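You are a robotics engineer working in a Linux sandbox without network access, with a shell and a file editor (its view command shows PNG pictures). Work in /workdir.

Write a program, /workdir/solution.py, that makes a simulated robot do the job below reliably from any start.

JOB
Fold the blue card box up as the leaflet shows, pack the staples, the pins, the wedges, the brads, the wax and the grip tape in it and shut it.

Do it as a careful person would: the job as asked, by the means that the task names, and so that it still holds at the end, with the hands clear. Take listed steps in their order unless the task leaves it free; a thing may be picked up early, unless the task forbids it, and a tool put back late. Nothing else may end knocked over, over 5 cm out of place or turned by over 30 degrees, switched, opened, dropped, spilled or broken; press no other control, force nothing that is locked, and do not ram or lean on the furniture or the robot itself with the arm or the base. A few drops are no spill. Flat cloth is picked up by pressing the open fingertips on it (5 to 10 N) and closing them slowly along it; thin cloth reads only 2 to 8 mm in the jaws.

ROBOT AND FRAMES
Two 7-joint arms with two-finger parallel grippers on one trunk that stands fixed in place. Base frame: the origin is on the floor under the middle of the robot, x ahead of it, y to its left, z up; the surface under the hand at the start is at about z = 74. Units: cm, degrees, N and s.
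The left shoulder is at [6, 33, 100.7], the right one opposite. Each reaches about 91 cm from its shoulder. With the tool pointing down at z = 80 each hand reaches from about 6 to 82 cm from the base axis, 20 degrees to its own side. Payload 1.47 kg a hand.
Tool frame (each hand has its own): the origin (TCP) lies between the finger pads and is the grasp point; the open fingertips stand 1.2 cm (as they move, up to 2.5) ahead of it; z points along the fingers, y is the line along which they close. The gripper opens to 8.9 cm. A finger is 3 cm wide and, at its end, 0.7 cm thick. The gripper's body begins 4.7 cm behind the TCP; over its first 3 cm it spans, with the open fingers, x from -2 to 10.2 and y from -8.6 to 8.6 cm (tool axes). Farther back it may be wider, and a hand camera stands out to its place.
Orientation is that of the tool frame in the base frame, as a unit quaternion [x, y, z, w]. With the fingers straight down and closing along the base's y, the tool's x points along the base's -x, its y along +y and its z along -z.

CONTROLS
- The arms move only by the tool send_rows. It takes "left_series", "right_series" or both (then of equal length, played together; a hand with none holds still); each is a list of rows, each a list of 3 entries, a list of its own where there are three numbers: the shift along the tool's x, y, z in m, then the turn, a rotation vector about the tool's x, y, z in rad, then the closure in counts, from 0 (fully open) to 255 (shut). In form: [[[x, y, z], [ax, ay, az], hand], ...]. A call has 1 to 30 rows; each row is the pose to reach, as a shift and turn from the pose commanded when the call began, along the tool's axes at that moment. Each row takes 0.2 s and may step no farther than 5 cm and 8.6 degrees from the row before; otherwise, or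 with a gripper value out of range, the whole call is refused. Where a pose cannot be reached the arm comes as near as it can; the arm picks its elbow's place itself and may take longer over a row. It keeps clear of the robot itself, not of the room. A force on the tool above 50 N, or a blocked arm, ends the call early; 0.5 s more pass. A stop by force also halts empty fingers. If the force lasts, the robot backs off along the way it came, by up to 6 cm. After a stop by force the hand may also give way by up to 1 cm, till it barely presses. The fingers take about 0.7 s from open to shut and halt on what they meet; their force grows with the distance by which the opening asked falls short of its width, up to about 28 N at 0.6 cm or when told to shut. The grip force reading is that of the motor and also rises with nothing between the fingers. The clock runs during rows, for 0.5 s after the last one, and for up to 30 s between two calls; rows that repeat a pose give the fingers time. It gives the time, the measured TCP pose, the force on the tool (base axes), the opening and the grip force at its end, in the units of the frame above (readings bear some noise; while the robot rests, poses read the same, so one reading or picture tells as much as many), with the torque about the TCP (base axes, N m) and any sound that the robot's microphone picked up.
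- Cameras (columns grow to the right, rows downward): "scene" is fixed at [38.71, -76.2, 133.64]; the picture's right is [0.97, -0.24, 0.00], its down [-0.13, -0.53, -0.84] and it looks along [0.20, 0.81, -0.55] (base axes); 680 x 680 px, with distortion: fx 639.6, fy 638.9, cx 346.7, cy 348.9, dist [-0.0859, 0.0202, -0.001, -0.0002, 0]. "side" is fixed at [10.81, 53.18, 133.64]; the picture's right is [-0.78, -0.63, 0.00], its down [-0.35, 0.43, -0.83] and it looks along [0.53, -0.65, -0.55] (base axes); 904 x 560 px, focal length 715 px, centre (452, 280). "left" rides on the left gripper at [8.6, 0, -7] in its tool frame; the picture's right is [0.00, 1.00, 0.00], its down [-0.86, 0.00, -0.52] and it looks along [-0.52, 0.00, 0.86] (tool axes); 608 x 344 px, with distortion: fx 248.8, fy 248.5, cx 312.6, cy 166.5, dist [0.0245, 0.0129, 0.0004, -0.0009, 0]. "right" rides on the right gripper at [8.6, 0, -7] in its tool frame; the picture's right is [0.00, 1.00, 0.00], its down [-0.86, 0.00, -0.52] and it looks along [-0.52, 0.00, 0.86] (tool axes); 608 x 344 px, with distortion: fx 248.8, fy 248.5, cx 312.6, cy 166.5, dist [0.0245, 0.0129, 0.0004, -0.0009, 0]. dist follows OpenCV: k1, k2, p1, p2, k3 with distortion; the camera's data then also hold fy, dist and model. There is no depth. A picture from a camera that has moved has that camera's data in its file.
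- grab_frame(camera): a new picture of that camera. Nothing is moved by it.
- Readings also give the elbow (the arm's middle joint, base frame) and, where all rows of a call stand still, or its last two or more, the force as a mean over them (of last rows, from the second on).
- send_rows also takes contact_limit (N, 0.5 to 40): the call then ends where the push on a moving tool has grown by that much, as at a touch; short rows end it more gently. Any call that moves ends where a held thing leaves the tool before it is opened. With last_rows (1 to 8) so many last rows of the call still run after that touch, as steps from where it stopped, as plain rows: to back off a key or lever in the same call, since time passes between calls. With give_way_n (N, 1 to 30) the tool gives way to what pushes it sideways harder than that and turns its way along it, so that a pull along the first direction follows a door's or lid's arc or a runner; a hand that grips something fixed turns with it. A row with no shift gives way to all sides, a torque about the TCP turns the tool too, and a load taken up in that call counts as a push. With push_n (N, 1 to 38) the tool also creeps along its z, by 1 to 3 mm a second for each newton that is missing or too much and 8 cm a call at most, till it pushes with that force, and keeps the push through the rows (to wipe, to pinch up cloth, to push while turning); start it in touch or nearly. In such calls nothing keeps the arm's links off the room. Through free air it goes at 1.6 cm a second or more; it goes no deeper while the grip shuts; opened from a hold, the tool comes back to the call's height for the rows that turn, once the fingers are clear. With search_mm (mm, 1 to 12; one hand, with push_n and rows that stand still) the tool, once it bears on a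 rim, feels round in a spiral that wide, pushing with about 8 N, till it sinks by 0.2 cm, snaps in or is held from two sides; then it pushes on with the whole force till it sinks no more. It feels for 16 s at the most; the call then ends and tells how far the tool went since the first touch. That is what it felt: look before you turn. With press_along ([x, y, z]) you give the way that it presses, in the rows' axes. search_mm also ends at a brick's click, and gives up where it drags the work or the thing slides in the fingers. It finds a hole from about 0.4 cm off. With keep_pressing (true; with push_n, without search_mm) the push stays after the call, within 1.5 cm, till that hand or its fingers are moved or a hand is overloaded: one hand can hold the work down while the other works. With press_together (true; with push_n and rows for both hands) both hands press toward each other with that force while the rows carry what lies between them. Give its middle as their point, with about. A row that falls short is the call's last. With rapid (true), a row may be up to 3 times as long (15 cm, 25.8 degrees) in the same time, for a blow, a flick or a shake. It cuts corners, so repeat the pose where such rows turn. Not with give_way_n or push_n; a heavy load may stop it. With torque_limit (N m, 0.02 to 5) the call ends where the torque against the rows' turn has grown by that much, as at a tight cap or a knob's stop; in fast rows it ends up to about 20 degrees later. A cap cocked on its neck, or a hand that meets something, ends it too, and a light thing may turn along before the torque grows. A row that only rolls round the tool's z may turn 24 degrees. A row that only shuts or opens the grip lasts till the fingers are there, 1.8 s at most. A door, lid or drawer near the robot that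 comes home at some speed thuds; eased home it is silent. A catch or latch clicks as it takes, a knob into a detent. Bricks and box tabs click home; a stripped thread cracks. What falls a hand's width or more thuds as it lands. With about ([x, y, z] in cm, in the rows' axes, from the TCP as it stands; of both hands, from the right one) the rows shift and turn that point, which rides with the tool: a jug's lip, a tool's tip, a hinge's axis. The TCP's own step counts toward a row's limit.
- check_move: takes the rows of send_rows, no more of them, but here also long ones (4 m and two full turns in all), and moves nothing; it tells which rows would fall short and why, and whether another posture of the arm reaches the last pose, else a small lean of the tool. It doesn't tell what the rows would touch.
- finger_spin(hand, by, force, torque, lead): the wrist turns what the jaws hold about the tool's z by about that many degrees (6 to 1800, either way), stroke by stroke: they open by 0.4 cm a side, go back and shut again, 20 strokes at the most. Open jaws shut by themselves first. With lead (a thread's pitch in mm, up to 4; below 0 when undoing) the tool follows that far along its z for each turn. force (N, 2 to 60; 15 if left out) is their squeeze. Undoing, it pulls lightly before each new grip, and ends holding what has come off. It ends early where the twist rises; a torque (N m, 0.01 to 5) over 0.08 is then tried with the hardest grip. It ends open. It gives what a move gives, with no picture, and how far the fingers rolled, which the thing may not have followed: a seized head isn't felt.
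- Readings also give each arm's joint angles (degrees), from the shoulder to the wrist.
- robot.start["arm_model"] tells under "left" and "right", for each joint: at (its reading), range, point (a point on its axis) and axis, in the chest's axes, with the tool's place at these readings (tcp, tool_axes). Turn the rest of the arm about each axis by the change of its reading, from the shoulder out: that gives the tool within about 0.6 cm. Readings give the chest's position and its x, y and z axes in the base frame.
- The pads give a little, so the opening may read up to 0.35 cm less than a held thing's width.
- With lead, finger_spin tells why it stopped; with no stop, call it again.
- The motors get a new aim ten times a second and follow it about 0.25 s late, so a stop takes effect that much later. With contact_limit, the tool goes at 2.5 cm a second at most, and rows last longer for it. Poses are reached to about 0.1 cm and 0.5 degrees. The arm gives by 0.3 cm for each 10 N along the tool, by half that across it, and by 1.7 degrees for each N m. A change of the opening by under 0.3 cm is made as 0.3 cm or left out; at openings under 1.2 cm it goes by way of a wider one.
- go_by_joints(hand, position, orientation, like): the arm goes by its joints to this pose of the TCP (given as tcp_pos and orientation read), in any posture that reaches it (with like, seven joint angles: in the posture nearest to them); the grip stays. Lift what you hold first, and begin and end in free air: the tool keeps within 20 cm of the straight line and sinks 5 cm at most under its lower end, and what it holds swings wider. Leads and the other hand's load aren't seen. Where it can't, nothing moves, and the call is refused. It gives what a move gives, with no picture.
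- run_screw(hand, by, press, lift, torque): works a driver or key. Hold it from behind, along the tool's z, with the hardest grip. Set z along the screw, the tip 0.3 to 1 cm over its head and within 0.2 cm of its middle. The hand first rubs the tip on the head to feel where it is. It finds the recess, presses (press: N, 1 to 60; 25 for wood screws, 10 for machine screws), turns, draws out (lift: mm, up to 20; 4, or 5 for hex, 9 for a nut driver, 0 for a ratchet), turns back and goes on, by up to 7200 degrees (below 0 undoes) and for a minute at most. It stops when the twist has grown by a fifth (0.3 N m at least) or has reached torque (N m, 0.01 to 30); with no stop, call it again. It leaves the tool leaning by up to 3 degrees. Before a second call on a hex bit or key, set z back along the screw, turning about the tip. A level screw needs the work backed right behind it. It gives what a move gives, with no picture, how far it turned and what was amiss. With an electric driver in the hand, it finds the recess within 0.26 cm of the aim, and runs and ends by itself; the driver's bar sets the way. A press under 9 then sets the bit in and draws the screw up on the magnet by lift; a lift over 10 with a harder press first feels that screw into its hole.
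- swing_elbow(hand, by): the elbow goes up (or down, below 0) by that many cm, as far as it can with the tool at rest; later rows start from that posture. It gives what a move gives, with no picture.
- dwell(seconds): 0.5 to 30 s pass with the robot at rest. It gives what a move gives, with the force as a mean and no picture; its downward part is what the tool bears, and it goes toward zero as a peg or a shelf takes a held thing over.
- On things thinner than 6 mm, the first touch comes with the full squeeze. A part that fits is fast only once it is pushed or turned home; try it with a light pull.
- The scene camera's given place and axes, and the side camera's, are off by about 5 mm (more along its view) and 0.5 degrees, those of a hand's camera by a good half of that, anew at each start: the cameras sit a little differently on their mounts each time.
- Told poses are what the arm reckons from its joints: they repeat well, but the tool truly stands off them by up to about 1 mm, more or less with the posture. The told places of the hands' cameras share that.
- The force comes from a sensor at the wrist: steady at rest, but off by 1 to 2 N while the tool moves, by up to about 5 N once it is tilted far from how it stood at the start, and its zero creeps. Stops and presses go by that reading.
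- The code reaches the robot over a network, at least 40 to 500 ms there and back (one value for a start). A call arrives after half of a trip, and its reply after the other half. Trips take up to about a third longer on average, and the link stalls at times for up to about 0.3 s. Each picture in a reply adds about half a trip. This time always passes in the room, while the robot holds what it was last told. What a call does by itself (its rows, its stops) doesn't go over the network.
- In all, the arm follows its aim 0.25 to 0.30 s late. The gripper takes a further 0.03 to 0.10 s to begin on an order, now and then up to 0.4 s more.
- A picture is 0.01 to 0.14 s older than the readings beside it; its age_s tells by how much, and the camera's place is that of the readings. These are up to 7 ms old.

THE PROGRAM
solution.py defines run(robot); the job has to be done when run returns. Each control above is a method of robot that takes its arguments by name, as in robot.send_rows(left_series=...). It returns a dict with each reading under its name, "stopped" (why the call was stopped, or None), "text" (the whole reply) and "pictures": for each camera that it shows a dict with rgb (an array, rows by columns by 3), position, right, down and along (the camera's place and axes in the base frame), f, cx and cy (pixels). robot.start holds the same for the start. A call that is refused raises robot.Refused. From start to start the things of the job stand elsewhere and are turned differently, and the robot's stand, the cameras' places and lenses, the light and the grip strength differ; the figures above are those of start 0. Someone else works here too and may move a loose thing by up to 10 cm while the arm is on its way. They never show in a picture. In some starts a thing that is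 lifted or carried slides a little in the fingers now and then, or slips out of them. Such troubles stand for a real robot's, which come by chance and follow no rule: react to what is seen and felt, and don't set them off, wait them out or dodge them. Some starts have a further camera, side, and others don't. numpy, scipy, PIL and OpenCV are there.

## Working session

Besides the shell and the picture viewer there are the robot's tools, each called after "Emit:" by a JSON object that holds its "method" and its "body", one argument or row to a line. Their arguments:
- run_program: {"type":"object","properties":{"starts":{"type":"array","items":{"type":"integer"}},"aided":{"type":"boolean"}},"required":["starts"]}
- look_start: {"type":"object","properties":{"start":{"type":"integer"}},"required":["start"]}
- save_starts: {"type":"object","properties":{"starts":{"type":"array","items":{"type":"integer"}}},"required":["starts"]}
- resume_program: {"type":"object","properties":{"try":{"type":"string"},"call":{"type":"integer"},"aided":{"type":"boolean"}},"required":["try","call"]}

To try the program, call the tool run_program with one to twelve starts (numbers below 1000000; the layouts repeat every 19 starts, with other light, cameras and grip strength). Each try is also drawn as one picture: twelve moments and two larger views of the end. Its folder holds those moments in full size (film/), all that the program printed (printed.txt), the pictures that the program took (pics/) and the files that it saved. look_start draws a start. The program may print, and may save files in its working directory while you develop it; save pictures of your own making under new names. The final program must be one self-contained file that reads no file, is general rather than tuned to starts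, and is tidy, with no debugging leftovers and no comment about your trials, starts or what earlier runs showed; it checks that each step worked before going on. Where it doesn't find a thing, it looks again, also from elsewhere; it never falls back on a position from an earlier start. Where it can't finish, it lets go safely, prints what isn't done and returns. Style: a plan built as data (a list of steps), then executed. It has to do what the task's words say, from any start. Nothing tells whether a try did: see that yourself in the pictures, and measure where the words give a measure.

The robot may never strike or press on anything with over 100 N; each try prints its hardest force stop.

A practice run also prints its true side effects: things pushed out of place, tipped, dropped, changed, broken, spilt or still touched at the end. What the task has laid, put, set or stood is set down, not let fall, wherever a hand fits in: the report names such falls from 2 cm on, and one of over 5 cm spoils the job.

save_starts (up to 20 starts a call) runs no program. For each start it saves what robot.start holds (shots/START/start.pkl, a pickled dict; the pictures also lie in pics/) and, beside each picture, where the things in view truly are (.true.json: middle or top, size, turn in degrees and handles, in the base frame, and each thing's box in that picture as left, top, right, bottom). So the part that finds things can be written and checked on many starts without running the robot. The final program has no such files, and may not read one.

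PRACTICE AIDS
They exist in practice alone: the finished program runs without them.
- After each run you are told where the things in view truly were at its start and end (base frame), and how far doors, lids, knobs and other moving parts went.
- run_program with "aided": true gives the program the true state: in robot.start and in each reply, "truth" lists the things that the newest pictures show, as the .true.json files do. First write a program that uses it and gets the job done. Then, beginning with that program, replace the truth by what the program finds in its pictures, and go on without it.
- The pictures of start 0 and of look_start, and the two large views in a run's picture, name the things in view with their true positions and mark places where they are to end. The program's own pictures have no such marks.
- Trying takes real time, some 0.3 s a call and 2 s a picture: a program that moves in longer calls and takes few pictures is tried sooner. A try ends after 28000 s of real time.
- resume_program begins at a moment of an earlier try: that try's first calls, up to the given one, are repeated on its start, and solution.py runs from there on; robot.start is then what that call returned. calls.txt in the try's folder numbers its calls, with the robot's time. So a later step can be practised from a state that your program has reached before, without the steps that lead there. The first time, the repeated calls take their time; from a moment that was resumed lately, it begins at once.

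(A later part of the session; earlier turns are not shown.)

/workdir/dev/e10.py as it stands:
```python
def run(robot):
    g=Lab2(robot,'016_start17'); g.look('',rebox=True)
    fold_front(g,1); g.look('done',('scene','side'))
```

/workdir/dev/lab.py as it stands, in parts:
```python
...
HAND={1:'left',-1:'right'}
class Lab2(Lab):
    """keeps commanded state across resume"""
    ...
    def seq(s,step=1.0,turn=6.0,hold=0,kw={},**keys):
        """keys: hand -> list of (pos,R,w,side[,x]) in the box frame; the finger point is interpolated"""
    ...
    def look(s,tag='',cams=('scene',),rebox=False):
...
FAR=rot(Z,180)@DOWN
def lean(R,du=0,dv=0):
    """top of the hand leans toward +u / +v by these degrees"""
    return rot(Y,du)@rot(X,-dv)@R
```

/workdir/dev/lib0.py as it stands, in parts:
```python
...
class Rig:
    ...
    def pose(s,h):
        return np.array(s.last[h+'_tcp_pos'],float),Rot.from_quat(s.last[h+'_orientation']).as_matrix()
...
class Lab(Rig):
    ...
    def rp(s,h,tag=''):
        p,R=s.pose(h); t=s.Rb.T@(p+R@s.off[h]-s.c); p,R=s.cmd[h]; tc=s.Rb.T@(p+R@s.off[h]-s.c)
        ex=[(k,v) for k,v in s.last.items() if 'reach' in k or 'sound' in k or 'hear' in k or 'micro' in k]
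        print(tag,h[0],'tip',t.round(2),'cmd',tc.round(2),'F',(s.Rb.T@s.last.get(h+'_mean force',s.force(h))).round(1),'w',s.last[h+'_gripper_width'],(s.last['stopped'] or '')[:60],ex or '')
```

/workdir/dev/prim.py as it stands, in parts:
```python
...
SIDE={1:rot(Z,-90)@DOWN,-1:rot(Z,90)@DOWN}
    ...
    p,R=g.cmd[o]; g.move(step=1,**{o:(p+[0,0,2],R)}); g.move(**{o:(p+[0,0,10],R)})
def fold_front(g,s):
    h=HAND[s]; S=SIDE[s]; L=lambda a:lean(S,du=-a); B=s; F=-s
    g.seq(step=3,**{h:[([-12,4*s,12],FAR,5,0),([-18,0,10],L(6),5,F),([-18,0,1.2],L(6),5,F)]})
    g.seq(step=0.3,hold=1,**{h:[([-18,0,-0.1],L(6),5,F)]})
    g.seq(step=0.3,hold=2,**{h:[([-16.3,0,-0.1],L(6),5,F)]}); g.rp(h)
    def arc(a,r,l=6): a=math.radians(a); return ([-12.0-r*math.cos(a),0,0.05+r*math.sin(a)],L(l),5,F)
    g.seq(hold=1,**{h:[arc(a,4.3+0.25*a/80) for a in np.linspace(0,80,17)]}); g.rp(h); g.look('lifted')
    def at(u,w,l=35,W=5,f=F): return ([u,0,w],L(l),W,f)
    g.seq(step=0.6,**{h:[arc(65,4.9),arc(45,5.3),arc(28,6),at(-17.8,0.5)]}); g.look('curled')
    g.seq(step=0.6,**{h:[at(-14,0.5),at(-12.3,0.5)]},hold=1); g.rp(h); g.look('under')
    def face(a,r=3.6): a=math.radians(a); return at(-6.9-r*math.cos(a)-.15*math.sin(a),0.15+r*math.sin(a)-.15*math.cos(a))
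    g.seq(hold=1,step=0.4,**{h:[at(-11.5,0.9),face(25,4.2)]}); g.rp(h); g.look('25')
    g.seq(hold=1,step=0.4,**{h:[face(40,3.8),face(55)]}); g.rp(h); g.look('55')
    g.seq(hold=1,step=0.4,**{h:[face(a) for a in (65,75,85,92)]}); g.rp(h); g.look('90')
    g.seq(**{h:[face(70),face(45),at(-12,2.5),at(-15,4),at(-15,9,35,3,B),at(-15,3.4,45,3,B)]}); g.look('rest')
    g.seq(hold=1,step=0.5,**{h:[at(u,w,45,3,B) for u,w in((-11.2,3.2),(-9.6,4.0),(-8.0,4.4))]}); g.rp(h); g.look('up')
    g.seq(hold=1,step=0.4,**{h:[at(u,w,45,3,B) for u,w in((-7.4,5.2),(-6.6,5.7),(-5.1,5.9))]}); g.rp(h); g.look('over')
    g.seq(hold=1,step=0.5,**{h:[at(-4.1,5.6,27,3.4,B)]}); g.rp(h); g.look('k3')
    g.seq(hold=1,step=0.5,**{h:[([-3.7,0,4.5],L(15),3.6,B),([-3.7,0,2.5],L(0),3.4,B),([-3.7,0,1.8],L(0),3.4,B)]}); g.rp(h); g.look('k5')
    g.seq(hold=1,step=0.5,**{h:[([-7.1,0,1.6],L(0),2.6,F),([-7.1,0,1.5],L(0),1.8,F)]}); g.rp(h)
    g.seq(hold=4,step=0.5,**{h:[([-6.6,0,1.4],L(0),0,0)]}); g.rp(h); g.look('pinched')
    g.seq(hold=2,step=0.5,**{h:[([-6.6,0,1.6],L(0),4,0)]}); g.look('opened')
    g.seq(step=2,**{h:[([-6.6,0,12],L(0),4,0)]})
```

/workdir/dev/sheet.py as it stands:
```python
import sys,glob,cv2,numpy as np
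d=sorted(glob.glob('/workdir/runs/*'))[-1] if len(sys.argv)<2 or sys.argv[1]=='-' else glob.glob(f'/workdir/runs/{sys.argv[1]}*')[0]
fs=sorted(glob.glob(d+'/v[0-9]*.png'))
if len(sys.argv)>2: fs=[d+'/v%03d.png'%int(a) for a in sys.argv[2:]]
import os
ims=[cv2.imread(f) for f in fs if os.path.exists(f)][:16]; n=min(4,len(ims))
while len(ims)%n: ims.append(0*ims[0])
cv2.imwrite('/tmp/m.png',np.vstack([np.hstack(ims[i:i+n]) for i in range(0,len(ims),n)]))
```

Emit:
{"method": "resume_program", "body": {
  "try": "016_start17",
  "call": 56,
  "aided": true
}}

```text
start 17: the program ran to its end; ended at 214 s after 34 calls; force stops 0; side effects: spares box is still touched; picture: runs/020_start17/film.png
truly, at the start (base frame, cm): blue card box middle [43.6, 0.2, 74.1], turned -88.0 degrees; staples middle [39.2, 21.8, 74.9], turned -104.0 degrees; blue card box inside top [43.8, 0.2, 74.3], turned -88.0 degrees; pins middle [71.4, -16.6, 74.9], turned -67.0 degrees; wedges middle [31.6, 24.2, 74.9], turned -45.0 degrees; brads middle [56.2, -18.8, 74.9], turned 31.0 degrees; wax middle [47.7, -22.3, 74.9], turned -1.0 degrees; grip tape middle [46.8, 25.9, 74.9], turned -151.0 degrees; blue card box left back ear middle [52.5, 11.5, 74.1], turned to 0.0 degrees (shut 90.0, open 0.0); blue card box left lid wing middle [61.7, 10.8, 74.1], turned to 0.0 degrees (shut 90.0, open 0.0); blue card box right side middle [44.0, -10.9, 74.1], turned to 0.0 degrees (shut 90.0, open 0.0); blue card box left side middle [43.3, 11.3, 74.1], turned to 0.0 degrees (shut 90.0, open 0.0); blue card box right front ear middle [34.5, -11.2, 74.1], turned to -0.0 degrees (shut 90.0, open 0.0); blue card box right back ear middle [53.2, -10.6, 74.1], turned to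 0.0 degrees (shut 90.0, open 0.0); blue card box lid middle [61.7, 0.8, 74.1], turned to -0.0 degrees (shut 90.0, open 0.0); blue card box back wall middle [52.9, 0.5, 74.1], turned to -0.0 degrees (shut 90.0, open 0.0)
truly, at the end (base frame, cm): blue card box middle [44.9, 0.5, 74.1], turned -88.0 degrees; staples middle [39.2, 21.8, 74.9], turned -104.0 degrees; blue card box inside top [45.1, 0.5, 74.3], turned -88.0 degrees; pins middle [71.4, -16.6, 74.9], turned -67.0 degrees; wedges middle [31.6, 24.2, 74.9], turned -45.0 degrees; brads middle [56.2, -18.8, 74.9], turned 31.0 degrees; wax middle [47.7, -22.3, 74.9], turned -1.0 degrees; grip tape middle [46.8, 25.9, 74.9], turned -151.0 degrees; blue card box back wall middle [54.2, 0.8, 74.2], turned to 0.5 degrees (shut 90.0, open 0.0); blue card box inner wall middle [35.5, 0.2, 80.9], turned to 6.8 degrees (shut 90.0, open 0.0); blue card box right back ear middle [54.5, -8.3, 76.5], turned to 0.2 degrees (shut 90.0, open 0.0); blue card box right side middle [45.2, -8.6, 76.5], turned to 78.3 degrees (shut 90.0, open 0.0); blue card box left back ear middle [53.8, 10.0, 76.5], turned to 0.2 degrees (shut 90.0, open 0.0); blue card box wall top middle [35.0, 0.2, 78.3], turned to 41.6 degrees (shut 90.0, open 0.0); blue card box left side middle [44.6, 9.7, 76.5], turned to 78.4 degrees (shut 90.0, open 0.0); blue card box front wall middle [36.5, 0.2, 76.1], turned to 51.8 degrees (shut 90.0, open 0.0)
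truly, parts that move: blue card box left back ear turns from 90 (shut) to 0 (open) degrees: 0 at the start, 0 to 0.2 on the way, 0.2 at the end; blue card box left lid wing turns from 90 (shut) to 0 (open) degrees: 0 at the start, 0 to 0 on the way, 0 at the end; blue card box right side turns from 90 (shut) to 0 (open) degrees: 0 at the start, 0 to 85.3 on the way, 78.3 at the end; blue card box left side turns from 90 (shut) to 0 (open) degrees: 0 at the start, 0 to 78.4 on the way, 78.4 at the end; blue card box right front ear turns from 90 (shut) to 0 (open) degrees: -0 at the start, -0 to 109.9 on the way, 99.8 at the end; blue card box right back ear turns from 90 (shut) to 0 (open) degrees: 0 at the start, 0 to 0.2 on the way, 0.2 at the end; blue card box lid turns from 90 (shut) to 0 (open) degrees: -0 at the start, -0.1 to -0 on the way, -0.1 at the end; blue card box back wall turns from 90 (shut) to 0 (open) degrees: -0 at the start, -0 to 2.6 on the way, 0.5 at the end
resumed 155.5 155.5
[1]  t=156 lfe=87 ls=78 rfe=87 rs=78 (array([0.2, 0.1]), 0, 0)
 l tip [-16.69  -0.13   0.05] cmd [-16.3   0.   -0.1] F [-6.8  1.3  5.3] w 5.19  
 l tip [-13.11  -0.08   4.83] cmd [-12.79  -0.     4.53] F [-8.2  3.3  9.6] w 5.24  
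[2] lifted t=170 iw=17 lfe=87 rfe=86 rs=78 wt=51 (array([0.6, 0.2]), 0, 0)
[3] curled t=177 iw=4 ls=78 rs=78 wt=25 (array([0.6, 0.2]), 0, 0)
 l tip [-12.33  -0.02   0.47] cmd [-12.3   0.    0.5] F [-0.6  0.4 -0.7] w 5.04  
[4] under t=180 fw=5 iw=7 lfe=87 rfe=86 rs=78 wt=32 (array([0.6, 0.2]), 0, 0)
 l tip [-11.08  -0.04   1.75] cmd [-10.77   0.     1.79] F [-5.5  1.  -0.7] w 5.17  
[5] 25 t=182 bw=3 fw=11 iw=6 lfe=87 rfe=86 rs=78 wt=35 (array([0.6, 0.2]), 0, 3)
 l tip [-9.42 -0.11  2.97] cmd [-9.09  0.    3.01] F [-4.8  0.1 -0.7] w 5.12  
[6] 55 t=185 bw=3 fw=38 iw=5 lfe=87 rfe=86 rs=77 wt=26 (array([0.6, 0.2]), 0, 3)
 l tip [-7.11 -0.08  3.8 ] cmd [-6.92 -0.    3.75] F [-4.1  0.4 -0.1] w 5.12  
[7] 90 t=187 bw=2 fw=74 iw=5 lfe=87 rfe=86 rs=77 wt=26 (array([0.6, 0.2]), 0, 2)
[8] rest t=193 bw=1 fw=33 iw=5 ls=77 rs=77 wt=25 (array([0.6, 0.2]), 0, 0)
 l tip [-8.17 -0.01  4.51] cmd [-8.   0.   4.4] F [-2.5  0.9  0.9] w 3.0  
[9] up t=198 fw=74 iw=5 lfe=87 rfe=86 rs=77 wt=27 (array([0.6, 0.2]), 0, 0)
 l tip [-5.28 -0.1   5.9 ] cmd [-5.1 -0.   5.9] F [-2.2  0.5 -0.3] w 3.08  
[10] over t=201 bw=2 fw=92 iw=5 lfe=96 rfe=96 rs=77 wt=27 (array([0.6, 0.2]), 0, 2)
 l tip [-4.23  0.06  5.64] cmd [-4.1 -0.   5.6] F [-2.9  0.7  0.9] w 3.56  
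[11] k3 t=203 fw=93 iw=6 lfe=104 rfe=104 rs=77 wt=35 (array([0.6, 0.2]), 0, 0)
 l tip [-3.41 -0.09  2.32] cmd [-3.7  0.   1.8] F [1.3 1.  8.4] w 4.05  
[12] k5 t=206 fw=93 iw=17 lfe=110 rfe=110 rs=81 wt=59 (array([0.6, 0.2]), 0, 0)
 l tip [-6.72 -0.12  2.12] cmd [-7.1 -0.   1.5] F [ 1.6  0.3 11.4] w 3.4  
 l tip [-6.31 -0.12  2.13] cmd [-6.6  0.   1.4] F [ 0.4  3.3 14.6] w 3.4  
[13] pinched t=209 fw=79 iw=18 lfe=96 rfe=96 rs=85 wt=77 (array([0.6, 0.2]), 0, 0)
[14] opened t=211 fw=84 iw=14 lfe=100 rfe=100 rs=85 wt=77 (array([0.6, 0.2]), 0, 0)
[16] done t=214 fw=52 iw=7 ls=78 rs=78 wt=42 (array([0.6, 0.2]), 0, 0)
```

```bash
cd /workdir/dev; python3 sheet.py - 3 4 5 6 7 8 9 10 11 12 13 14
```

```text
(no output)
```

View /tmp/m.png

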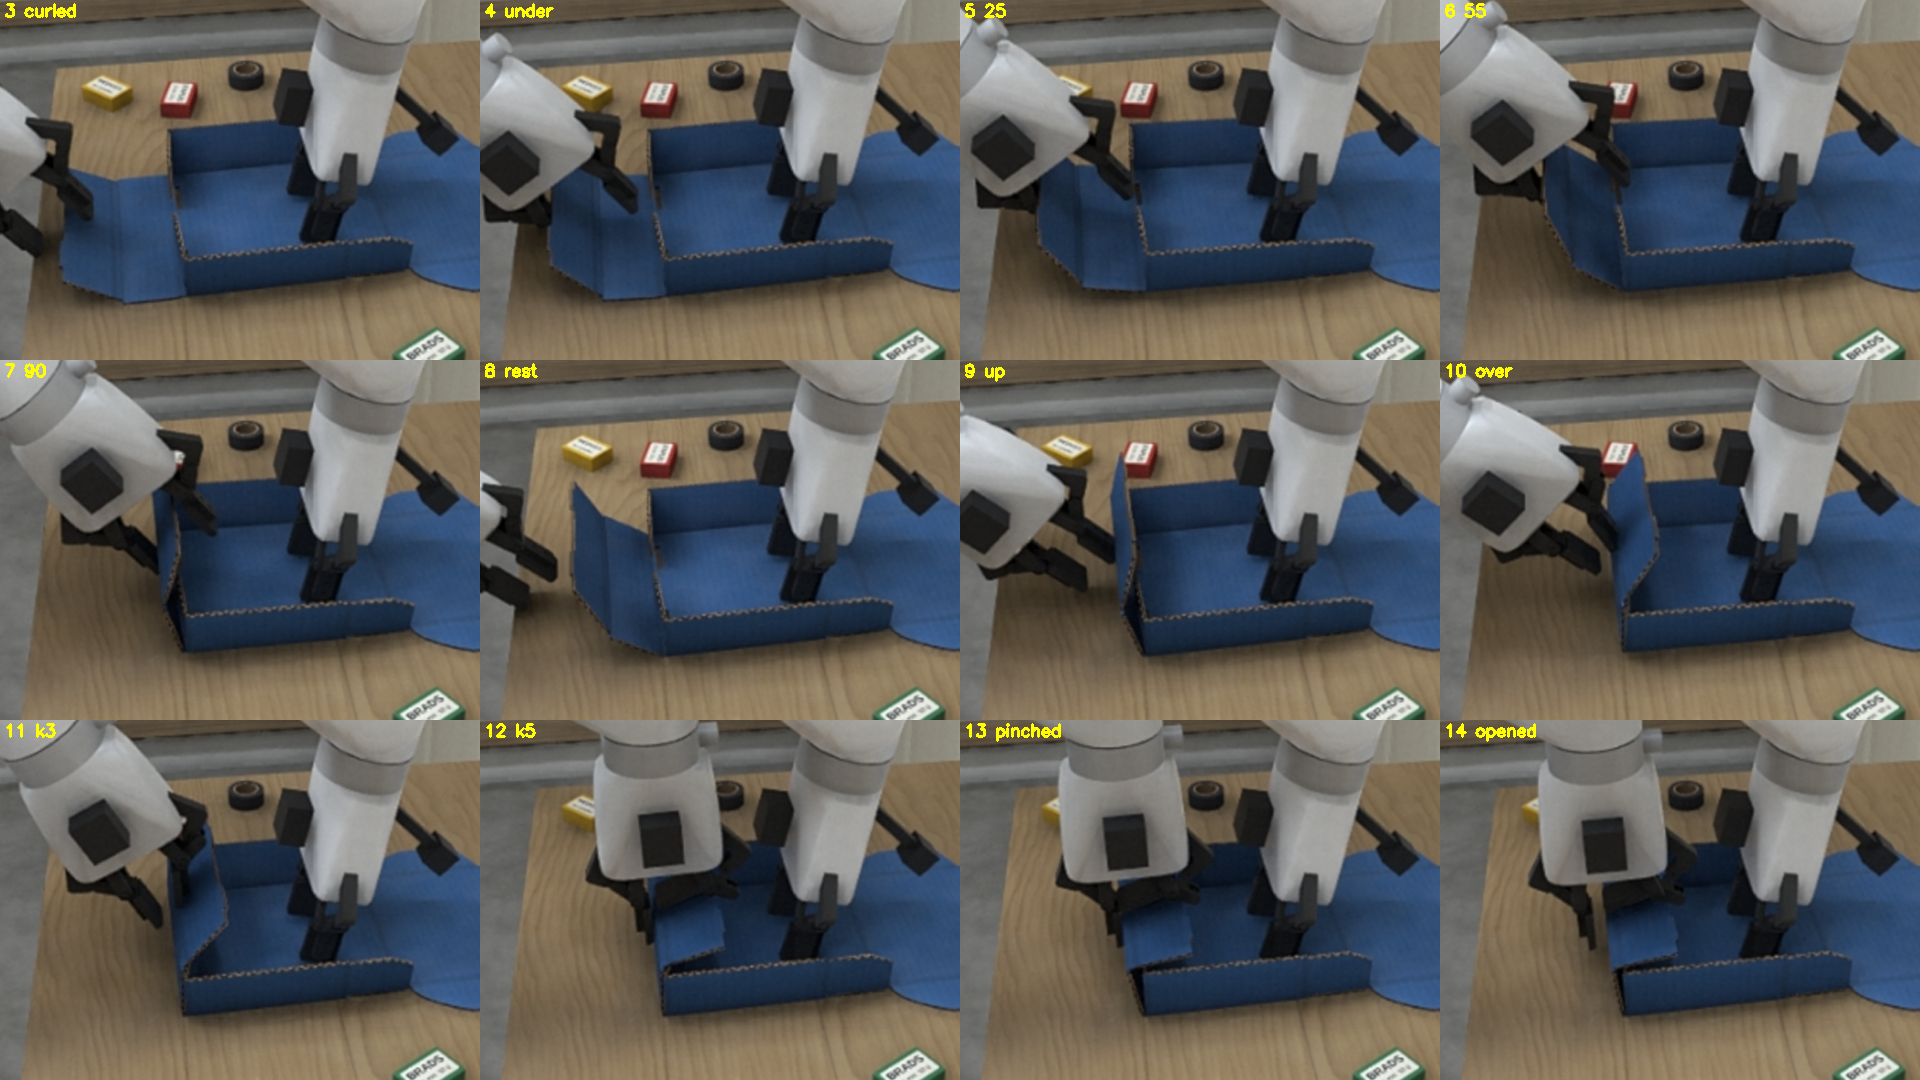

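```bash
cd /workdir/dev; python3 - <<'EOF'
s=open('prim.py').read()
i=s.index("def fold_front")
s=s[:i]+'''def track(g,o,c0):
    p,_=g.pose(o); d=p-g.cmd[o][0]; d[2]=0; print('   holder moved',g.Rb.T@d); g.c=c0+d
def fold_front(g,s):
    h=HAND[s]; o=HAND[-s]; S=SIDE[s]; L=lambda a:lean(S,du=-a); B=s; F=-s
    p,_=g.pose(o); c0=g.c-(p-g.cmd[o][0])*[1,1,0]
    g.seq(step=3,**{h:[([-12,4*s,12],FAR,5,0),([-18,0,10],L(6),5,F),([-18,0,1.2],L(6),5,F)]})
    g.seq(step=0.3,hold=1,**{h:[([-18,0,-0.1],L(6),5,F)]})
    g.seq(step=0.3,hold=2,**{h:[([-16.3,0,-0.1],L(6),5,F)]}); g.rp(h)
    def arc(a,r,l=6): a=math.radians(a); return ([-11.75-r*math.cos(a),0,0.05+r*math.sin(a)],L(l),5,F)
    g.seq(hold=1,**{h:[arc(a,4.55+0.25*a/75) for a in np.linspace(0,75,16)]}); g.rp(h); g.look('lifted')
    def at(u,w,l=35,W=5,f=F): return ([u,0,w],L(l),W,f)
    g.seq(step=0.6,**{h:[arc(62,5.2),arc(45,5.6),arc(28,6.2),at(-17.8,0.5)]}); g.look('curled'); track(g,o,c0)
    def face(a,r=3.6): a=math.radians(a); return at(-6.9-r*math.cos(a)-.15*math.sin(a),0.15+r*math.sin(a)-.15*math.cos(a))
    g.seq(step=0.5,**{h:[at(-14,0.5),at(-12.3,0.5),at(-11.5,0.9),face(25,4.2),face(40,3.8),face(55)]+[face(a) for a in (65,75,85,95)]},hold=1); g.rp(h); g.look('90')
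    g.seq(**{h:[face(70),face(45),at(-12,2.5),at(-15,4),at(-15,10,35,4,B),at(-15,6.3,45,4,B)]}); g.look('rest'); track(g,o,c0)
    g.seq(hold=1,step=0.5,**{h:[at(u,w,45,4,B) for u,w in((-12.5,6.4),(-10.3,7.6),(-8.0,8.1),(-5.9,8.0))]}); g.rp(h); g.look('up')
    g.seq(hold=1,step=0.4,**{h:[at(-4.0,6.9,38,4.4,B)]}); g.rp(h); g.look('e30')
    g.seq(hold=1,step=0.4,**{h:[at(-3.2,5.3,24,4.3,B)]}); g.rp(h); g.look('e0')
    g.seq(hold=1,step=0.4,**{h:[at(-3.3,3.4,8,3.8,B)]}); g.rp(h); g.look('e-30')
    g.seq(hold=1,step=0.4,**{h:[at(-4.4,1.9,0,2.6,B)]}); g.rp(h); g.look('e-60')
    g.seq(hold=1,step=0.3,**{h:[at(-5.5,1.5,0,1.5,B)]}); g.rp(h); g.look('e-80')
    g.seq(hold=4,step=0.5,**{h:[([-6.6,0,1.4],L(0),0,0)]}); g.rp(h); g.look('pinched')
    g.seq(hold=2,step=0.5,**{h:[([-6.6,0,1.6],L(0),4,0)]}); g.look('opened')
    g.seq(step=2,**{h:[([-6.6,0,12],L(0),4,0)]})
'''
open('prim.py','w').write(s)
EOF
bash mk e10.py
```

```text
(no output)
```

Emit:
{"method": "resume_program", "body": {
  "try": "016_start17",
  "call": 56,
  "aided": true
}}

```text
start 17: the program ran to its end; ended at 215 s after 33 calls; force stops 0; side effects: spares box is still touched; picture: runs/021_start17/film.png
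truly, at the start (base frame, cm): blue card box middle [43.6, 0.2, 74.1], turned -88.0 degrees; staples middle [39.2, 21.8, 74.9], turned -104.0 degrees; blue card box inside top [43.8, 0.2, 74.3], turned -88.0 degrees; pins middle [71.4, -16.6, 74.9], turned -67.0 degrees; wedges middle [31.6, 24.2, 74.9], turned -45.0 degrees; brads middle [56.2, -18.8, 74.9], turned 31.0 degrees; wax middle [47.7, -22.3, 74.9], turned -1.0 degrees; grip tape middle [46.8, 25.9, 74.9], turned -151.0 degrees; blue card box left back ear middle [52.5, 11.5, 74.1], turned to 0.0 degrees (shut 90.0, open 0.0); blue card box left lid wing middle [61.7, 10.8, 74.1], turned to 0.0 degrees (shut 90.0, open 0.0); blue card box right side middle [44.0, -10.9, 74.1], turned to 0.0 degrees (shut 90.0, open 0.0); blue card box left side middle [43.3, 11.3, 74.1], turned to 0.0 degrees (shut 90.0, open 0.0); blue card box right front ear middle [34.5, -11.2, 74.1], turned to -0.0 degrees (shut 90.0, open 0.0); blue card box right back ear middle [53.2, -10.6, 74.1], turned to 0.0 degrees (shut 90.0, open 0.0); blue card box lid middle [61.7, 0.8, 74.1], turned to -0.0 degrees (shut 90.0, open 0.0); blue card box back wall middle [52.9, 0.5, 74.1], turned to -0.0 degrees (shut 90.0, open 0.0)
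truly, at the end (base frame, cm): blue card box middle [44.7, 0.5, 74.1], turned -88.0 degrees; staples middle [39.2, 21.8, 74.9], turned -104.0 degrees; blue card box inside top [44.8, 0.5, 74.3], turned -88.0 degrees; pins middle [71.4, -16.6, 74.9], turned -67.0 degrees; wedges middle [31.6, 24.2, 74.9], turned -45.0 degrees; brads middle [56.2, -18.8, 74.9], turned 31.0 degrees; wax middle [47.7, -22.3, 74.9], turned -1.0 degrees; grip tape middle [46.8, 25.9, 74.9], turned -151.0 degrees; blue card box back wall middle [54.0, 0.9, 74.1], turned to 0.0 degrees (shut 90.0, open 0.0); blue card box inner wall middle [36.8, 0.2, 79.8], turned to 67.2 degrees (shut 90.0, open 0.0); blue card box right back ear middle [54.3, -8.3, 76.5], turned to 0.2 degrees (shut 90.0, open 0.0); blue card box left back ear middle [53.6, 10.0, 76.5], turned to 0.1 degrees (shut 90.0, open 0.0); blue card box right side middle [45.0, -8.6, 76.5], turned to 78.3 degrees (shut 90.0, open 0.0); blue card box wall top middle [34.8, 0.1, 78.3], turned to 30.2 degrees (shut 90.0, open 0.0); blue card box left side middle [44.3, 9.6, 76.5], turned to 78.4 degrees (shut 90.0, open 0.0); blue card box front wall middle [36.3, 0.2, 76.1], turned to 52.2 degrees (shut 90.0, open 0.0)
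truly, parts that move: blue card box left back ear turns from 90 (shut) to 0 (open) degrees: 0 at the start, 0 to 0.2 on the way, 0.1 at the end; blue card box left lid wing turns from 90 (shut) to 0 (open) degrees: 0 at the start, 0 to 0 on the way, 0 at the end; blue card box right side turns from 90 (shut) to 0 (open) degrees: 0 at the start, 0 to 87.7 on the way, 78.3 at the end; blue card box left side turns from 90 (shut) to 0 (open) degrees: 0 at the start, 0 to 78.4 on the way, 78.4 at the end; blue card box right front ear turns from 90 (shut) to 0 (open) degrees: -0 at the start, -0 to 106 on the way, 89.5 at the end; blue card box right back ear turns from 90 (shut) to 0 (open) degrees: 0 at the start, 0 to 0.2 on the way, 0.2 at the end; blue card box lid turns from 90 (shut) to 0 (open) degrees: -0 at the start, -0.1 to -0 on the way, -0.1 at the end; blue card box back wall turns from 90 (shut) to 0 (open) degrees: -0 at the start, -0 to 1.9 on the way, 0 at the end
resumed 155.5 155.5
[1]  t=156 lfe=87 ls=78 rfe=87 rs=78 (array([0.2, 0.1]), 0, 0)
 l tip [-16.69  -0.15   0.05] cmd [-16.3   0.   -0.1] F [-6.4 -0.4  4.5] w 5.17  
 l tip [-13.22  -0.09   4.86] cmd [-12.99   0.     4.69] F [-5.9  1.7  5.4] w 5.17  
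[2] lifted t=170 iw=17 lfe=87 rfe=87 rs=78 wt=51 (array([0.5, 0.2]), 0, 0)
[3] curled t=176 iw=3 ls=78 rs=78 wt=25 (array([0.5, 0.2]), 0, 0)
   holder moved [0.72 0.21 0.  ]
 l tip [-6.99 -0.08  3.69] cmd [-6.74 -0.    3.75] F [-4.9  0.7 -0.1] w 5.12  
[4] 90 t=185 bw=2 fw=86 iw=3 lfe=89 rfe=89 rs=77 wt=20 (array([-0. ,  0.2]), 0, 2)
[5] rest t=190 bw=1 fw=42 iw=3 ls=77 rs=77 wt=20 (array([-0. ,  0.2]), 0, 0)
   holder moved [0.76 0.22 0.  ]
 l tip [-5.98  0.01  7.97] cmd [-5.9  0.   8. ] F [-1.1 -0.5  0.4] w 4.0  
[6] up t=196 bw=1 fw=84 iw=6 lfe=88 rfe=88 rs=77 wt=33 (array([-0. ,  0.2]), 0, 0)
 l tip [-4.02  0.03  6.95] cmd [-4.  -0.   6.9] F [-1.3  1.5  3.1] w 4.35  
[7] e30 t=199 bw=1 fw=93 iw=10 lfe=103 rfe=103 rs=78 wt=45 (array([-0. ,  0.2]), 0, 0)
 l tip [-3.01  0.02  5.8 ] cmd [-3.2 -0.   5.3] F [-0.7  3.  10.9] w 4.48  
[8] e0 t=201 bw=1 fw=93 iw=35 lfe=106 rfe=106 rs=80 wt=45 (array([-0. ,  0.2]), 0, 0)
 l tip [-2.93 -0.01  4.54] cmd [-3.3 -0.   3.4] F [-4.8  8.  27.5] w 4.61  
[9] e-30 t=203 bw=1 fw=92 iw=80 lfe=101 rfe=101 rs=81 wt=19 (array([-0. ,  0.2]), 0, 0)
   !! 205.5 [] stopped in row 6 (left hand): the held thing left the tool; the commanded pose is now the measured one
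 l tip [-4.41 -0.09  2.08] cmd [-4.4  0.   1.9] F [-2.5  0.4  4.5] w 2.67  
[10] e-60 t=206 fw=90 iw=102 lfe=91 rfe=91 wt=47 (array([-0. ,  0.2]), 0, 0)
 l tip [-5.4  -0.06  1.73] cmd [-5.5  0.   1.5] F [-1.   0.   4.8] w 1.64  
[11] e-80 t=209 fw=90 iw=115 lfe=90 rfe=90 rs=87 wt=52 (array([0.1, 0.1]), 0, 0)
 l tip [-6.46 -0.06  1.61] cmd [-6.6  0.   1.4] F [-0.4  1.3  5.7] w 0.92  
[12] pinched t=211 fw=91 iw=121 lfe=90 rfe=90 rs=88 wt=58 (array([0.2, 0.1]), 0, 0)
[13] opened t=212 fw=89 iw=108 lfe=90 rfe=90 rs=87 wt=47 (array([0.1, 0.1]), 0, 0)
[15] done t=215 fw=52 iw=67 ls=78 rs=78 wt=30 (array([-0.1,  0.2]), 0, 0)
```

```bash
cd /workdir/dev; python3 sheet.py - 6 7 8 9 10 11 12 15
```

```text
(no output)
```

View /tmp/m.png

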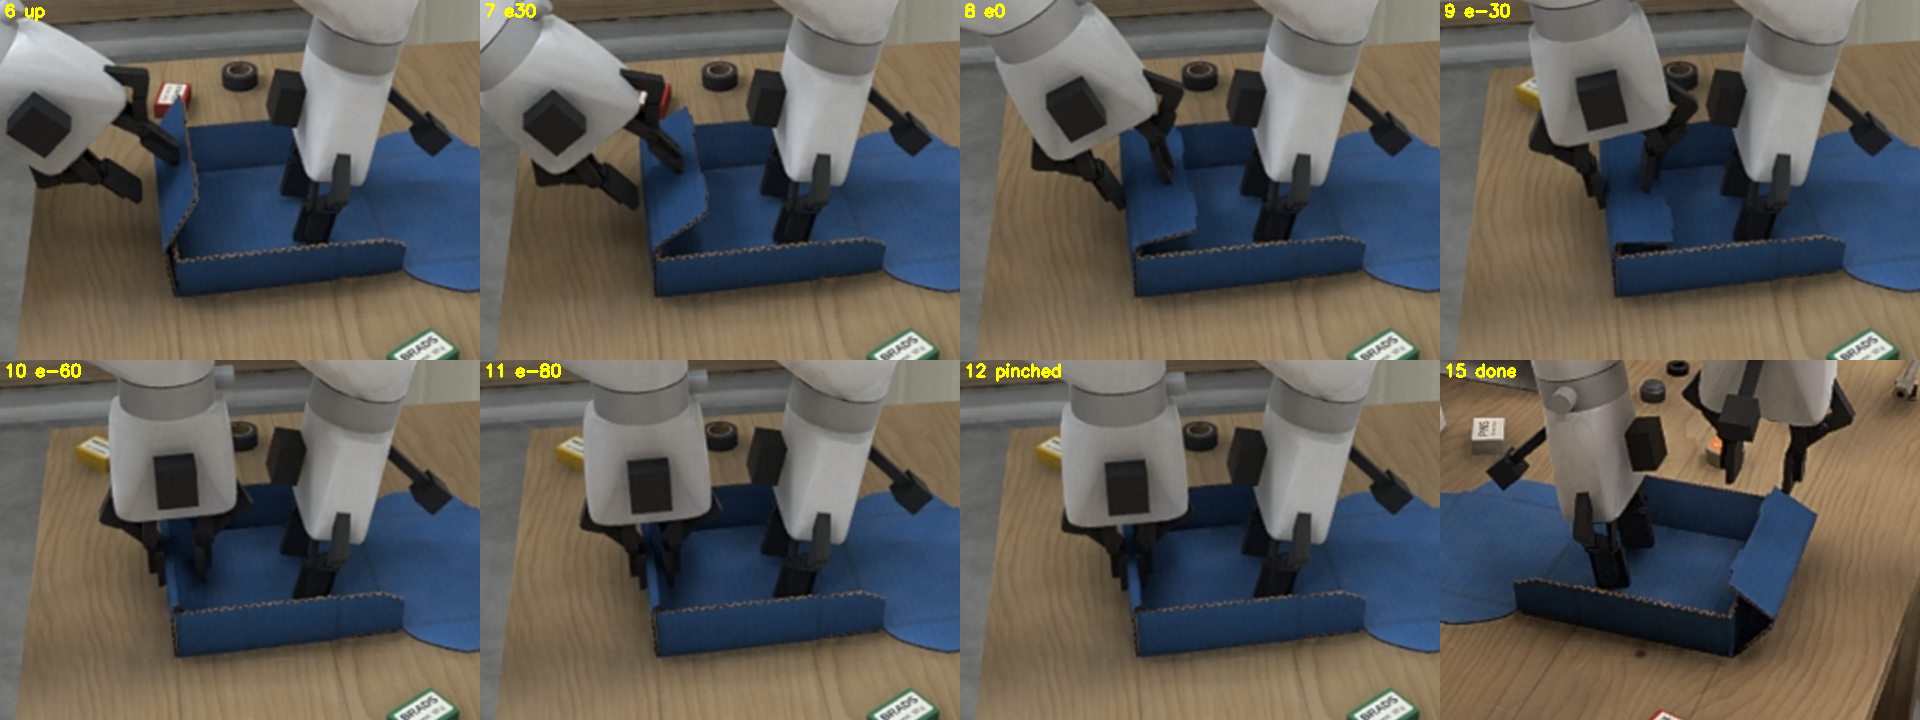

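```bash
cd /workdir/dev; python3 - <<'EOF'
s=open('prim.py').read()
i=s.index("    g.seq(**{h:[face(70)")
s=s[:i]+'''    g.seq(**{h:[face(70),face(45),at(-12,2.5),at(-15,4),at(-15,10,35,4,B),at(-15,6.9,45,4,B)]}); g.look('rest'); track(g,o,c0)
def roll(g,s):
    h=HAND[s]; o=HAND[-s]; S=SIDE[s]; L=lambda a:lean(S,du=-a); B=s; F=-s
    def at(u,w,l=35,W=5,f=F): return ([u,0,w],L(l),W,f)
    g.seq(hold=1,step=0.5,**{h:[at(u,w,45,4,B) for u,w in((-15,6.9),(-12.5,6.9),(-10.3,8),(-8.0,8.5),(-5.9,8.3))]}); g.rp(h); g.look('up')
    g.seq(hold=1,step=0.4,**{h:[at(-4.6,6.9,40,3.9,B)]}); g.rp(h); g.look('e30')
    g.seq(hold=1,step=0.4,**{h:[at(-4.2,5.4,27,3.7,B)]}); g.rp(h); g.look('e0')
    g.seq(hold=1,step=0.4,**{h:[at(-4.2,4.0,12,3.1,B)]}); g.rp(h); g.look('e-30')
    g.seq(hold=1,step=0.4,**{h:[at(-4.7,2.4,0,2.4,B)]}); g.rp(h); g.look('e-60')
    g.seq(hold=1,step=0.3,**{h:[at(-5.6,1.7,0,1.5,B)]}); g.rp(h); g.look('e-80')
    g.seq(hold=4,step=0.5,**{h:[([-6.6,0,1.6],L(0),0,0)]}); g.rp(h); g.look('pinched')
    g.seq(hold=2,step=0.2,**{h:[([-6.6,0,0.4],L(0),0,0)]}); g.rp(h); g.look('pushed'); print(g.last['text'][-400:])
    g.seq(hold=2,step=0.5,**{h:[([-6.6,0,1.6],L(0),4,0)]}); g.look('opened')
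    g.seq(step=2,**{h:[([-6.6,0,12],L(0),4,0)]})
'''
open('prim.py','w').write(s)
EOF
cat > e10.py <<'EOF'
def run(robot):
    g=Lab2(robot,'021_start17'); g.look('',rebox=True)
    roll(g,1); g.look('done',('scene','side'))
EOF
bash mk e10.py; grep -n -B1 -A2 ' 19[01]\.' ../runs/021_start17/calls.txt
```

```text
67-67 184.8 s grab_frame
68:68 190.0 s send_rows
69:69 190.1 s grab_frame
70-70 196.3 s send_rows
71-71 196.5 s grab_frame
```

Emit:
{"method": "resume_program", "body": {
  "try": "021_start17",
  "call": 68,
  "aided": true
}}

```text
start 17: the program ran to its end; ended at 217 s after 23 calls; force stops 0; side effects: spares box is still touched; picture: runs/022_start17/film.png
truly, at the start (base frame, cm): blue card box middle [43.6, 0.2, 74.1], turned -88.0 degrees; staples middle [39.2, 21.8, 74.9], turned -104.0 degrees; blue card box inside top [43.8, 0.2, 74.3], turned -88.0 degrees; pins middle [71.4, -16.6, 74.9], turned -67.0 degrees; wedges middle [31.6, 24.2, 74.9], turned -45.0 degrees; brads middle [56.2, -18.8, 74.9], turned 31.0 degrees; wax middle [47.7, -22.3, 74.9], turned -1.0 degrees; grip tape middle [46.8, 25.9, 74.9], turned -151.0 degrees; blue card box left back ear middle [52.5, 11.5, 74.1], turned to 0.0 degrees (shut 90.0, open 0.0); blue card box left lid wing middle [61.7, 10.8, 74.1], turned to 0.0 degrees (shut 90.0, open 0.0); blue card box right side middle [44.0, -10.9, 74.1], turned to 0.0 degrees (shut 90.0, open 0.0); blue card box left side middle [43.3, 11.3, 74.1], turned to 0.0 degrees (shut 90.0, open 0.0); blue card box right front ear middle [34.5, -11.2, 74.1], turned to -0.0 degrees (shut 90.0, open 0.0); blue card box right back ear middle [53.2, -10.6, 74.1], turned to 0.0 degrees (shut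 90.0, open 0.0); blue card box lid middle [61.7, 0.8, 74.1], turned to -0.0 degrees (shut 90.0, open 0.0); blue card box back wall middle [52.9, 0.5, 74.1], turned to -0.0 degrees (shut 90.0, open 0.0)
truly, at the end (base frame, cm): blue card box middle [44.6, 0.5, 74.1], turned -88.0 degrees; staples middle [39.2, 21.8, 74.9], turned -104.0 degrees; blue card box inside top [44.8, 0.5, 74.3], turned -88.0 degrees; pins middle [71.4, -16.6, 74.9], turned -67.0 degrees; wedges middle [31.6, 24.2, 74.9], turned -45.0 degrees; brads middle [56.2, -18.8, 74.9], turned 31.0 degrees; wax middle [47.7, -22.3, 74.9], turned -1.0 degrees; grip tape middle [46.8, 25.9, 74.9], turned -151.0 degrees; blue card box back wall middle [54.0, 0.9, 74.1], turned to 0.0 degrees (shut 90.0, open 0.0); blue card box inner wall middle [36.8, 0.3, 80.0], turned to 35.9 degrees (shut 90.0, open 0.0); blue card box right back ear middle [54.2, -8.3, 76.5], turned to 0.2 degrees (shut 90.0, open 0.0); blue card box right side middle [45.0, -8.6, 76.5], turned to 78.3 degrees (shut 90.0, open 0.0); blue card box left back ear middle [53.6, 10.0, 76.5], turned to 0.1 degrees (shut 90.0, open 0.0); blue card box wall top middle [34.8, 0.2, 78.2], turned to 55.4 degrees (shut 90.0, open 0.0); blue card box left side middle [44.3, 9.7, 76.5], turned to 78.4 degrees (shut 90.0, open 0.0); blue card box front wall middle [36.2, 0.2, 76.0], turned to 51.0 degrees (shut 90.0, open 0.0)
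truly, parts that move: blue card box left back ear turns from 90 (shut) to 0 (open) degrees: 0 at the start, 0 to 0.2 on the way, 0.1 at the end; blue card box left lid wing turns from 90 (shut) to 0 (open) degrees: 0 at the start, 0 to 0 on the way, 0 at the end; blue card box right side turns from 90 (shut) to 0 (open) degrees: 0 at the start, 0 to 91.6 on the way, 78.3 at the end; blue card box left side turns from 90 (shut) to 0 (open) degrees: 0 at the start, 0 to 78.4 on the way, 78.4 at the end; blue card box right front ear turns from 90 (shut) to 0 (open) degrees: -0 at the start, -0 to 103.7 on the way, 89.5 at the end; blue card box right back ear turns from 90 (shut) to 0 (open) degrees: 0 at the start, 0 to 0.2 on the way, 0.2 at the end; blue card box lid turns from 90 (shut) to 0 (open) degrees: -0 at the start, -0.1 to -0 on the way, -0.1 at the end; blue card box back wall turns from 90 (shut) to 0 (open) degrees: -0 at the start, -0 to 1.9 on the way, 0 at the end
resumed 190.0 190.0
[1]  t=190 bw=1 fw=42 iw=3 ls=77 rs=77 wt=20 (array([-0. ,  0.2]), 0, 0)
 l tip [-6.02 -0.05  8.28] cmd [-5.9  0.   8.3] F [-0.9  0.4  0.5] w 4.0  
[2] up t=196 bw=1 fw=81 iw=6 lfe=87 rfe=87 rs=77 wt=34 (array([0., 0.]), 0, 0)
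 l tip [-4.59 -0.01  6.98] cmd [-4.6 -0.   6.9] F [-0.5  0.8  3.1] w 4.05  
[3] e30 t=198 bw=1 fw=86 iw=12 lfe=95 rfe=95 rs=78 wt=48 (array([0., 0.]), 0, 0)
 l tip [-4.05 -0.06  5.73] cmd [-4.2  0.   5.4] F [1.3 1.5 6.9] w 3.84  
[4] e0 t=200 bw=1 fw=89 iw=16 lfe=104 rfe=104 rs=82 wt=65 (array([0., 0.]), 0, 0)
 l tip [-4.12 -0.08  4.39] cmd [-4.2  0.   4. ] F [-1.5  3.3  9.9] w 3.21  
[5] e-30 t=202 bw=1 fw=87 iw=16 lfe=99 rfe=99 rs=92 wt=91 (array([0., 0.]), 0, 0)
   !! 204.4 [] stopped in row 6 (left hand): the held thing left the tool; the commanded pose is now the measured one
 l tip [-4.71 -0.16  2.71] cmd [-4.7  0.   2.4] F [-2.3 -0.   7.6] w 2.48  
[6] e-60 t=205 fw=89 iw=48 lfe=90 rfe=90 wt=98 (array([0., 0.]), 0, 0)
 l tip [-5.38 -0.14  2.36] cmd [-5.6  0.   1.7] F [-2.3  3.3 15.4] w 1.96  
[7] e-80 t=207 fw=89 iw=61 lfe=90 rfe=90 wt=97 (array([0., 0.]), 0, 0)
 l tip [-6.19 -0.16  2.42] cmd [-6.6  0.   1.6] F [ 1.   2.  15.8] w 1.88  
[8] pinched t=209 fw=89 iw=64 lfe=90 rfe=90 wt=95 (array([0., 0.]), 0, 0)
 l tip [-6.15 -0.2   2.37] cmd [-6.6  0.   0.4] F [-8.8 11.8 46. ] w 1.88  
[9] pushed t=212 fw=89 iw=66 lfe=90 rfe=90 rs=90 wt=94 (array([0., 0.]), 0, 0)

right_mean force: [1.42, 0.49, 2.77]
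right_torque: [-0.09, -0.06, 0.04]
right_gripper_width: 5.92
right_finger_force: 0.5
right_joint angles: [23.8, 39.9, 12.5, 94.3, -0.6, 57.9, 32.8]
right_elbow: [26.29, -22.8, 119.91]
left joints allow a turn about the tool's z of: [350.0, -80.0]
chest position: [-0.06, 0.02, 100.71]
chest axes: [[1.0, 0.0, 0.0008], [0.0, 1.0, -0.0002], [-0.0008, 0.0002, 1.0]]
[10] opened t=214 fw=88 iw=60 lfe=90 rfe=90 wt=92 (array([-0.1,  0. ]), 0, 0)
[12] done t=216 fw=51 iw=36 ls=78 rs=78 wt=55 (array([-0.2,  0. ]), 0, 0)
```

```bash
cd /workdir/dev; cat > e11.py <<'EOF'
def run(robot):
    g=Lab2(robot,'022_start17'); s=1
    h=HAND[s]; o=HAND[-s]; S=SIDE[s]; L=lambda a:lean(S,du=-a); B=s; F=-s
    def at(u,w,l=35,W=5,f=F): return ([u,0,w],L(l),W,f)
    g.seq(hold=1,step=0.4,**{h:[at(-4.7,2.6,0,2.4,B)]}); g.rp(h); g.look('e-60')
    g.seq(hold=2,step=0.3,**{h:[at(-5.2,2.65,0,1.9,B)]}); g.rp(h); g.look('e-70')
    g.seq(hold=2,step=0.3,**{h:[at(-5.7,2.65,0,1.4,B)]}); g.rp(h); g.look('e-80')
    g.seq(hold=4,step=0.5,**{h:[([-6.6,0,2.65],L(0),0,0)]}); g.rp(h); g.look('pinched')
    g.seq(hold=4,step=0.5,**{h:[([-6.6,0,2.65],L(0),1.0,0)]}); g.rp(h); g.look('loose')
    g.seq(hold=2,step=0.3,**{h:[([-6.6,0,1.2],L(0),1.0,0)]}); g.rp(h); g.look('slid')
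    g.seq(hold=4,step=0.5,**{h:[([-6.6,0,1.2],L(0),0,0)]}); g.rp(h); g.look('pinched')
    g.seq(hold=2,step=0.5,**{h:[([-6.6,0,1.6],L(0),4,0)]}); g.look('opened')
    g.seq(step=2,**{h:[([-6.6,0,12],L(0),4,0)]}); g.look('done',('scene','left'))
EOF
bash mk e11.py; grep -n -B1 -A2 ' 202\.' ../runs/022_start17/calls.txt
```

```text
76-76 201.9 s send_rows
77:77 202.1 s grab_frame
78-78 204.4 s send_rows
79-79 205.2 s send_rows
```

Emit:
{"method": "resume_program", "body": {
  "try": "022_start17",
  "call": 76,
  "aided": true
}}

```text
start 17: the program ran to its end; ended at 222 s after 20 calls; force stops 0; side effects: spares box is still touched; picture: runs/023_start17/film.png
truly, at the start (base frame, cm): blue card box middle [43.6, 0.2, 74.1], turned -88.0 degrees; staples middle [39.2, 21.8, 74.9], turned -104.0 degrees; blue card box inside top [43.8, 0.2, 74.3], turned -88.0 degrees; pins middle [71.4, -16.6, 74.9], turned -67.0 degrees; wedges middle [31.6, 24.2, 74.9], turned -45.0 degrees; brads middle [56.2, -18.8, 74.9], turned 31.0 degrees; wax middle [47.7, -22.3, 74.9], turned -1.0 degrees; grip tape middle [46.8, 25.9, 74.9], turned -151.0 degrees; blue card box left back ear middle [52.5, 11.5, 74.1], turned to 0.0 degrees (shut 90.0, open 0.0); blue card box left lid wing middle [61.7, 10.8, 74.1], turned to 0.0 degrees (shut 90.0, open 0.0); blue card box right side middle [44.0, -10.9, 74.1], turned to 0.0 degrees (shut 90.0, open 0.0); blue card box left side middle [43.3, 11.3, 74.1], turned to 0.0 degrees (shut 90.0, open 0.0); blue card box right front ear middle [34.5, -11.2, 74.1], turned to -0.0 degrees (shut 90.0, open 0.0); blue card box right back ear middle [53.2, -10.6, 74.1], turned to 0.0 degrees (shut 90.0,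 open 0.0); blue card box lid middle [61.7, 0.8, 74.1], turned to -0.0 degrees (shut 90.0, open 0.0); blue card box back wall middle [52.9, 0.5, 74.1], turned to -0.0 degrees (shut 90.0, open 0.0)
truly, at the end (base frame, cm): blue card box middle [44.6, 0.5, 74.1], turned -88.0 degrees; staples middle [39.2, 21.8, 74.9], turned -104.0 degrees; blue card box inside top [44.8, 0.5, 74.3], turned -88.0 degrees; pins middle [71.4, -16.6, 74.9], turned -67.0 degrees; wedges middle [31.6, 24.2, 74.9], turned -45.0 degrees; brads middle [56.2, -18.8, 74.9], turned 31.0 degrees; wax middle [47.7, -22.3, 74.9], turned -1.0 degrees; grip tape middle [46.8, 25.9, 74.9], turned -151.0 degrees; blue card box back wall middle [54.0, 0.9, 74.1], turned to 0.0 degrees (shut 90.0, open 0.0); blue card box inner wall middle [36.9, 0.1, 79.9], turned to 36.8 degrees (shut 90.0, open 0.0); blue card box right back ear middle [54.3, -8.3, 76.5], turned to 0.2 degrees (shut 90.0, open 0.0); blue card box left back ear middle [53.5, 10.0, 76.5], turned to 0.1 degrees (shut 90.0, open 0.0); blue card box right side middle [45.0, -8.7, 76.5], turned to 78.3 degrees (shut 90.0, open 0.0); blue card box wall top middle [34.9, 0.1, 78.3], turned to 56.2 degrees (shut 90.0, open 0.0); blue card box left side middle [44.3, 9.6, 76.5], turned to 78.4 degrees (shut 90.0, open 0.0); blue card box front wall middle [36.2, 0.1, 76.0], turned to 51.6 degrees (shut 90.0, open 0.0)
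truly, parts that move: blue card box left back ear turns from 90 (shut) to 0 (open) degrees: 0 at the start, 0 to 0.2 on the way, 0.1 at the end; blue card box left lid wing turns from 90 (shut) to 0 (open) degrees: 0 at the start, 0 to 0 on the way, 0 at the end; blue card box right side turns from 90 (shut) to 0 (open) degrees: 0 at the start, 0 to 91.6 on the way, 78.3 at the end; blue card box left side turns from 90 (shut) to 0 (open) degrees: 0 at the start, 0 to 78.4 on the way, 78.4 at the end; blue card box right front ear turns from 90 (shut) to 0 (open) degrees: -0 at the start, -0 to 103.7 on the way, 89.5 at the end; blue card box right back ear turns from 90 (shut) to 0 (open) degrees: 0 at the start, 0 to 0.2 on the way, 0.2 at the end; blue card box lid turns from 90 (shut) to 0 (open) degrees: -0 at the start, -0 to -0 on the way, -0 at the end; blue card box back wall turns from 90 (shut) to 0 (open) degrees: -0 at the start, -0 to 0.7 on the way, 0 at the end
resumed 201.9 201.9
   !! 204.0 [] stopped in row 5 (left hand): the held thing left the tool; the commanded pose is now the measured one
 l tip [-4.6  -0.11  2.89] cmd [-4.7  0.   2.6] F [-0.7  0.5  6.9] w 2.48  
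[1] e-60 t=205 fw=90 iw=43 lfe=90 rfe=90 wt=98 (array([0., 0.]), 0, 0)
 l tip [-5.01 -0.12  2.73] cmd [-5.2  -0.    2.65] F [ 0.6 -0.5  3.8] w 2.11  
[2] e-70 t=207 fw=90 iw=52 lfe=90 rfe=90 wt=98 (array([0., 0.]), 0, 0)
 l tip [-5.46 -0.11  2.74] cmd [-5.7  -0.    2.65] F [ 1.5 -1.3  3.6] w 1.81  
[3] e-80 t=208 fw=90 iw=60 lfe=90 rfe=90 wt=97 (array([0., 0.]), 0, 0)
 l tip [-6.31 -0.11  2.82] cmd [-6.6   0.    2.65] F [ 3.3 -0.2  3.8] w 1.72  
[4] pinched t=210 fw=89 iw=63 lfe=90 rfe=90 wt=96 (array([-0.1,  0. ]), 0, 0)
 l tip [-6.33 -0.11  2.76] cmd [-6.6   0.    2.65] F [ 1.9 -0.8  3.2] w 1.72  
[5] loose t=213 fw=89 iw=64 lfe=90 rfe=90 wt=95 (array([-0.1,  0. ]), 0, 0)
 l tip [-6.31 -0.12  2.75] cmd [-6.6  0.   1.2] F [-10.7   9.7  39.5] w 1.72  
[6] slid t=215 fw=89 iw=65 lfe=90 rfe=90 rs=90 wt=94 (array([-0.1,  0. ]), 0, 0)
 l tip [-6.28 -0.14  2.81] cmd [-6.6  0.   1.2] F [-9.8  9.7 41.1] w 1.72  
[7] pinched t=217 fw=89 iw=66 lfe=90 rfe=90 rs=90 wt=94 (array([0., 0.]), 0, 0)
[8] opened t=219 fw=88 iw=59 lfe=90 rfe=90 wt=94 (array([0., 0.]), 0, 0)
[10] done t=221 fw=52 iw=37 ls=78 rs=78 wt=56 (array([-0.2,  0. ]), 0, 0)
```

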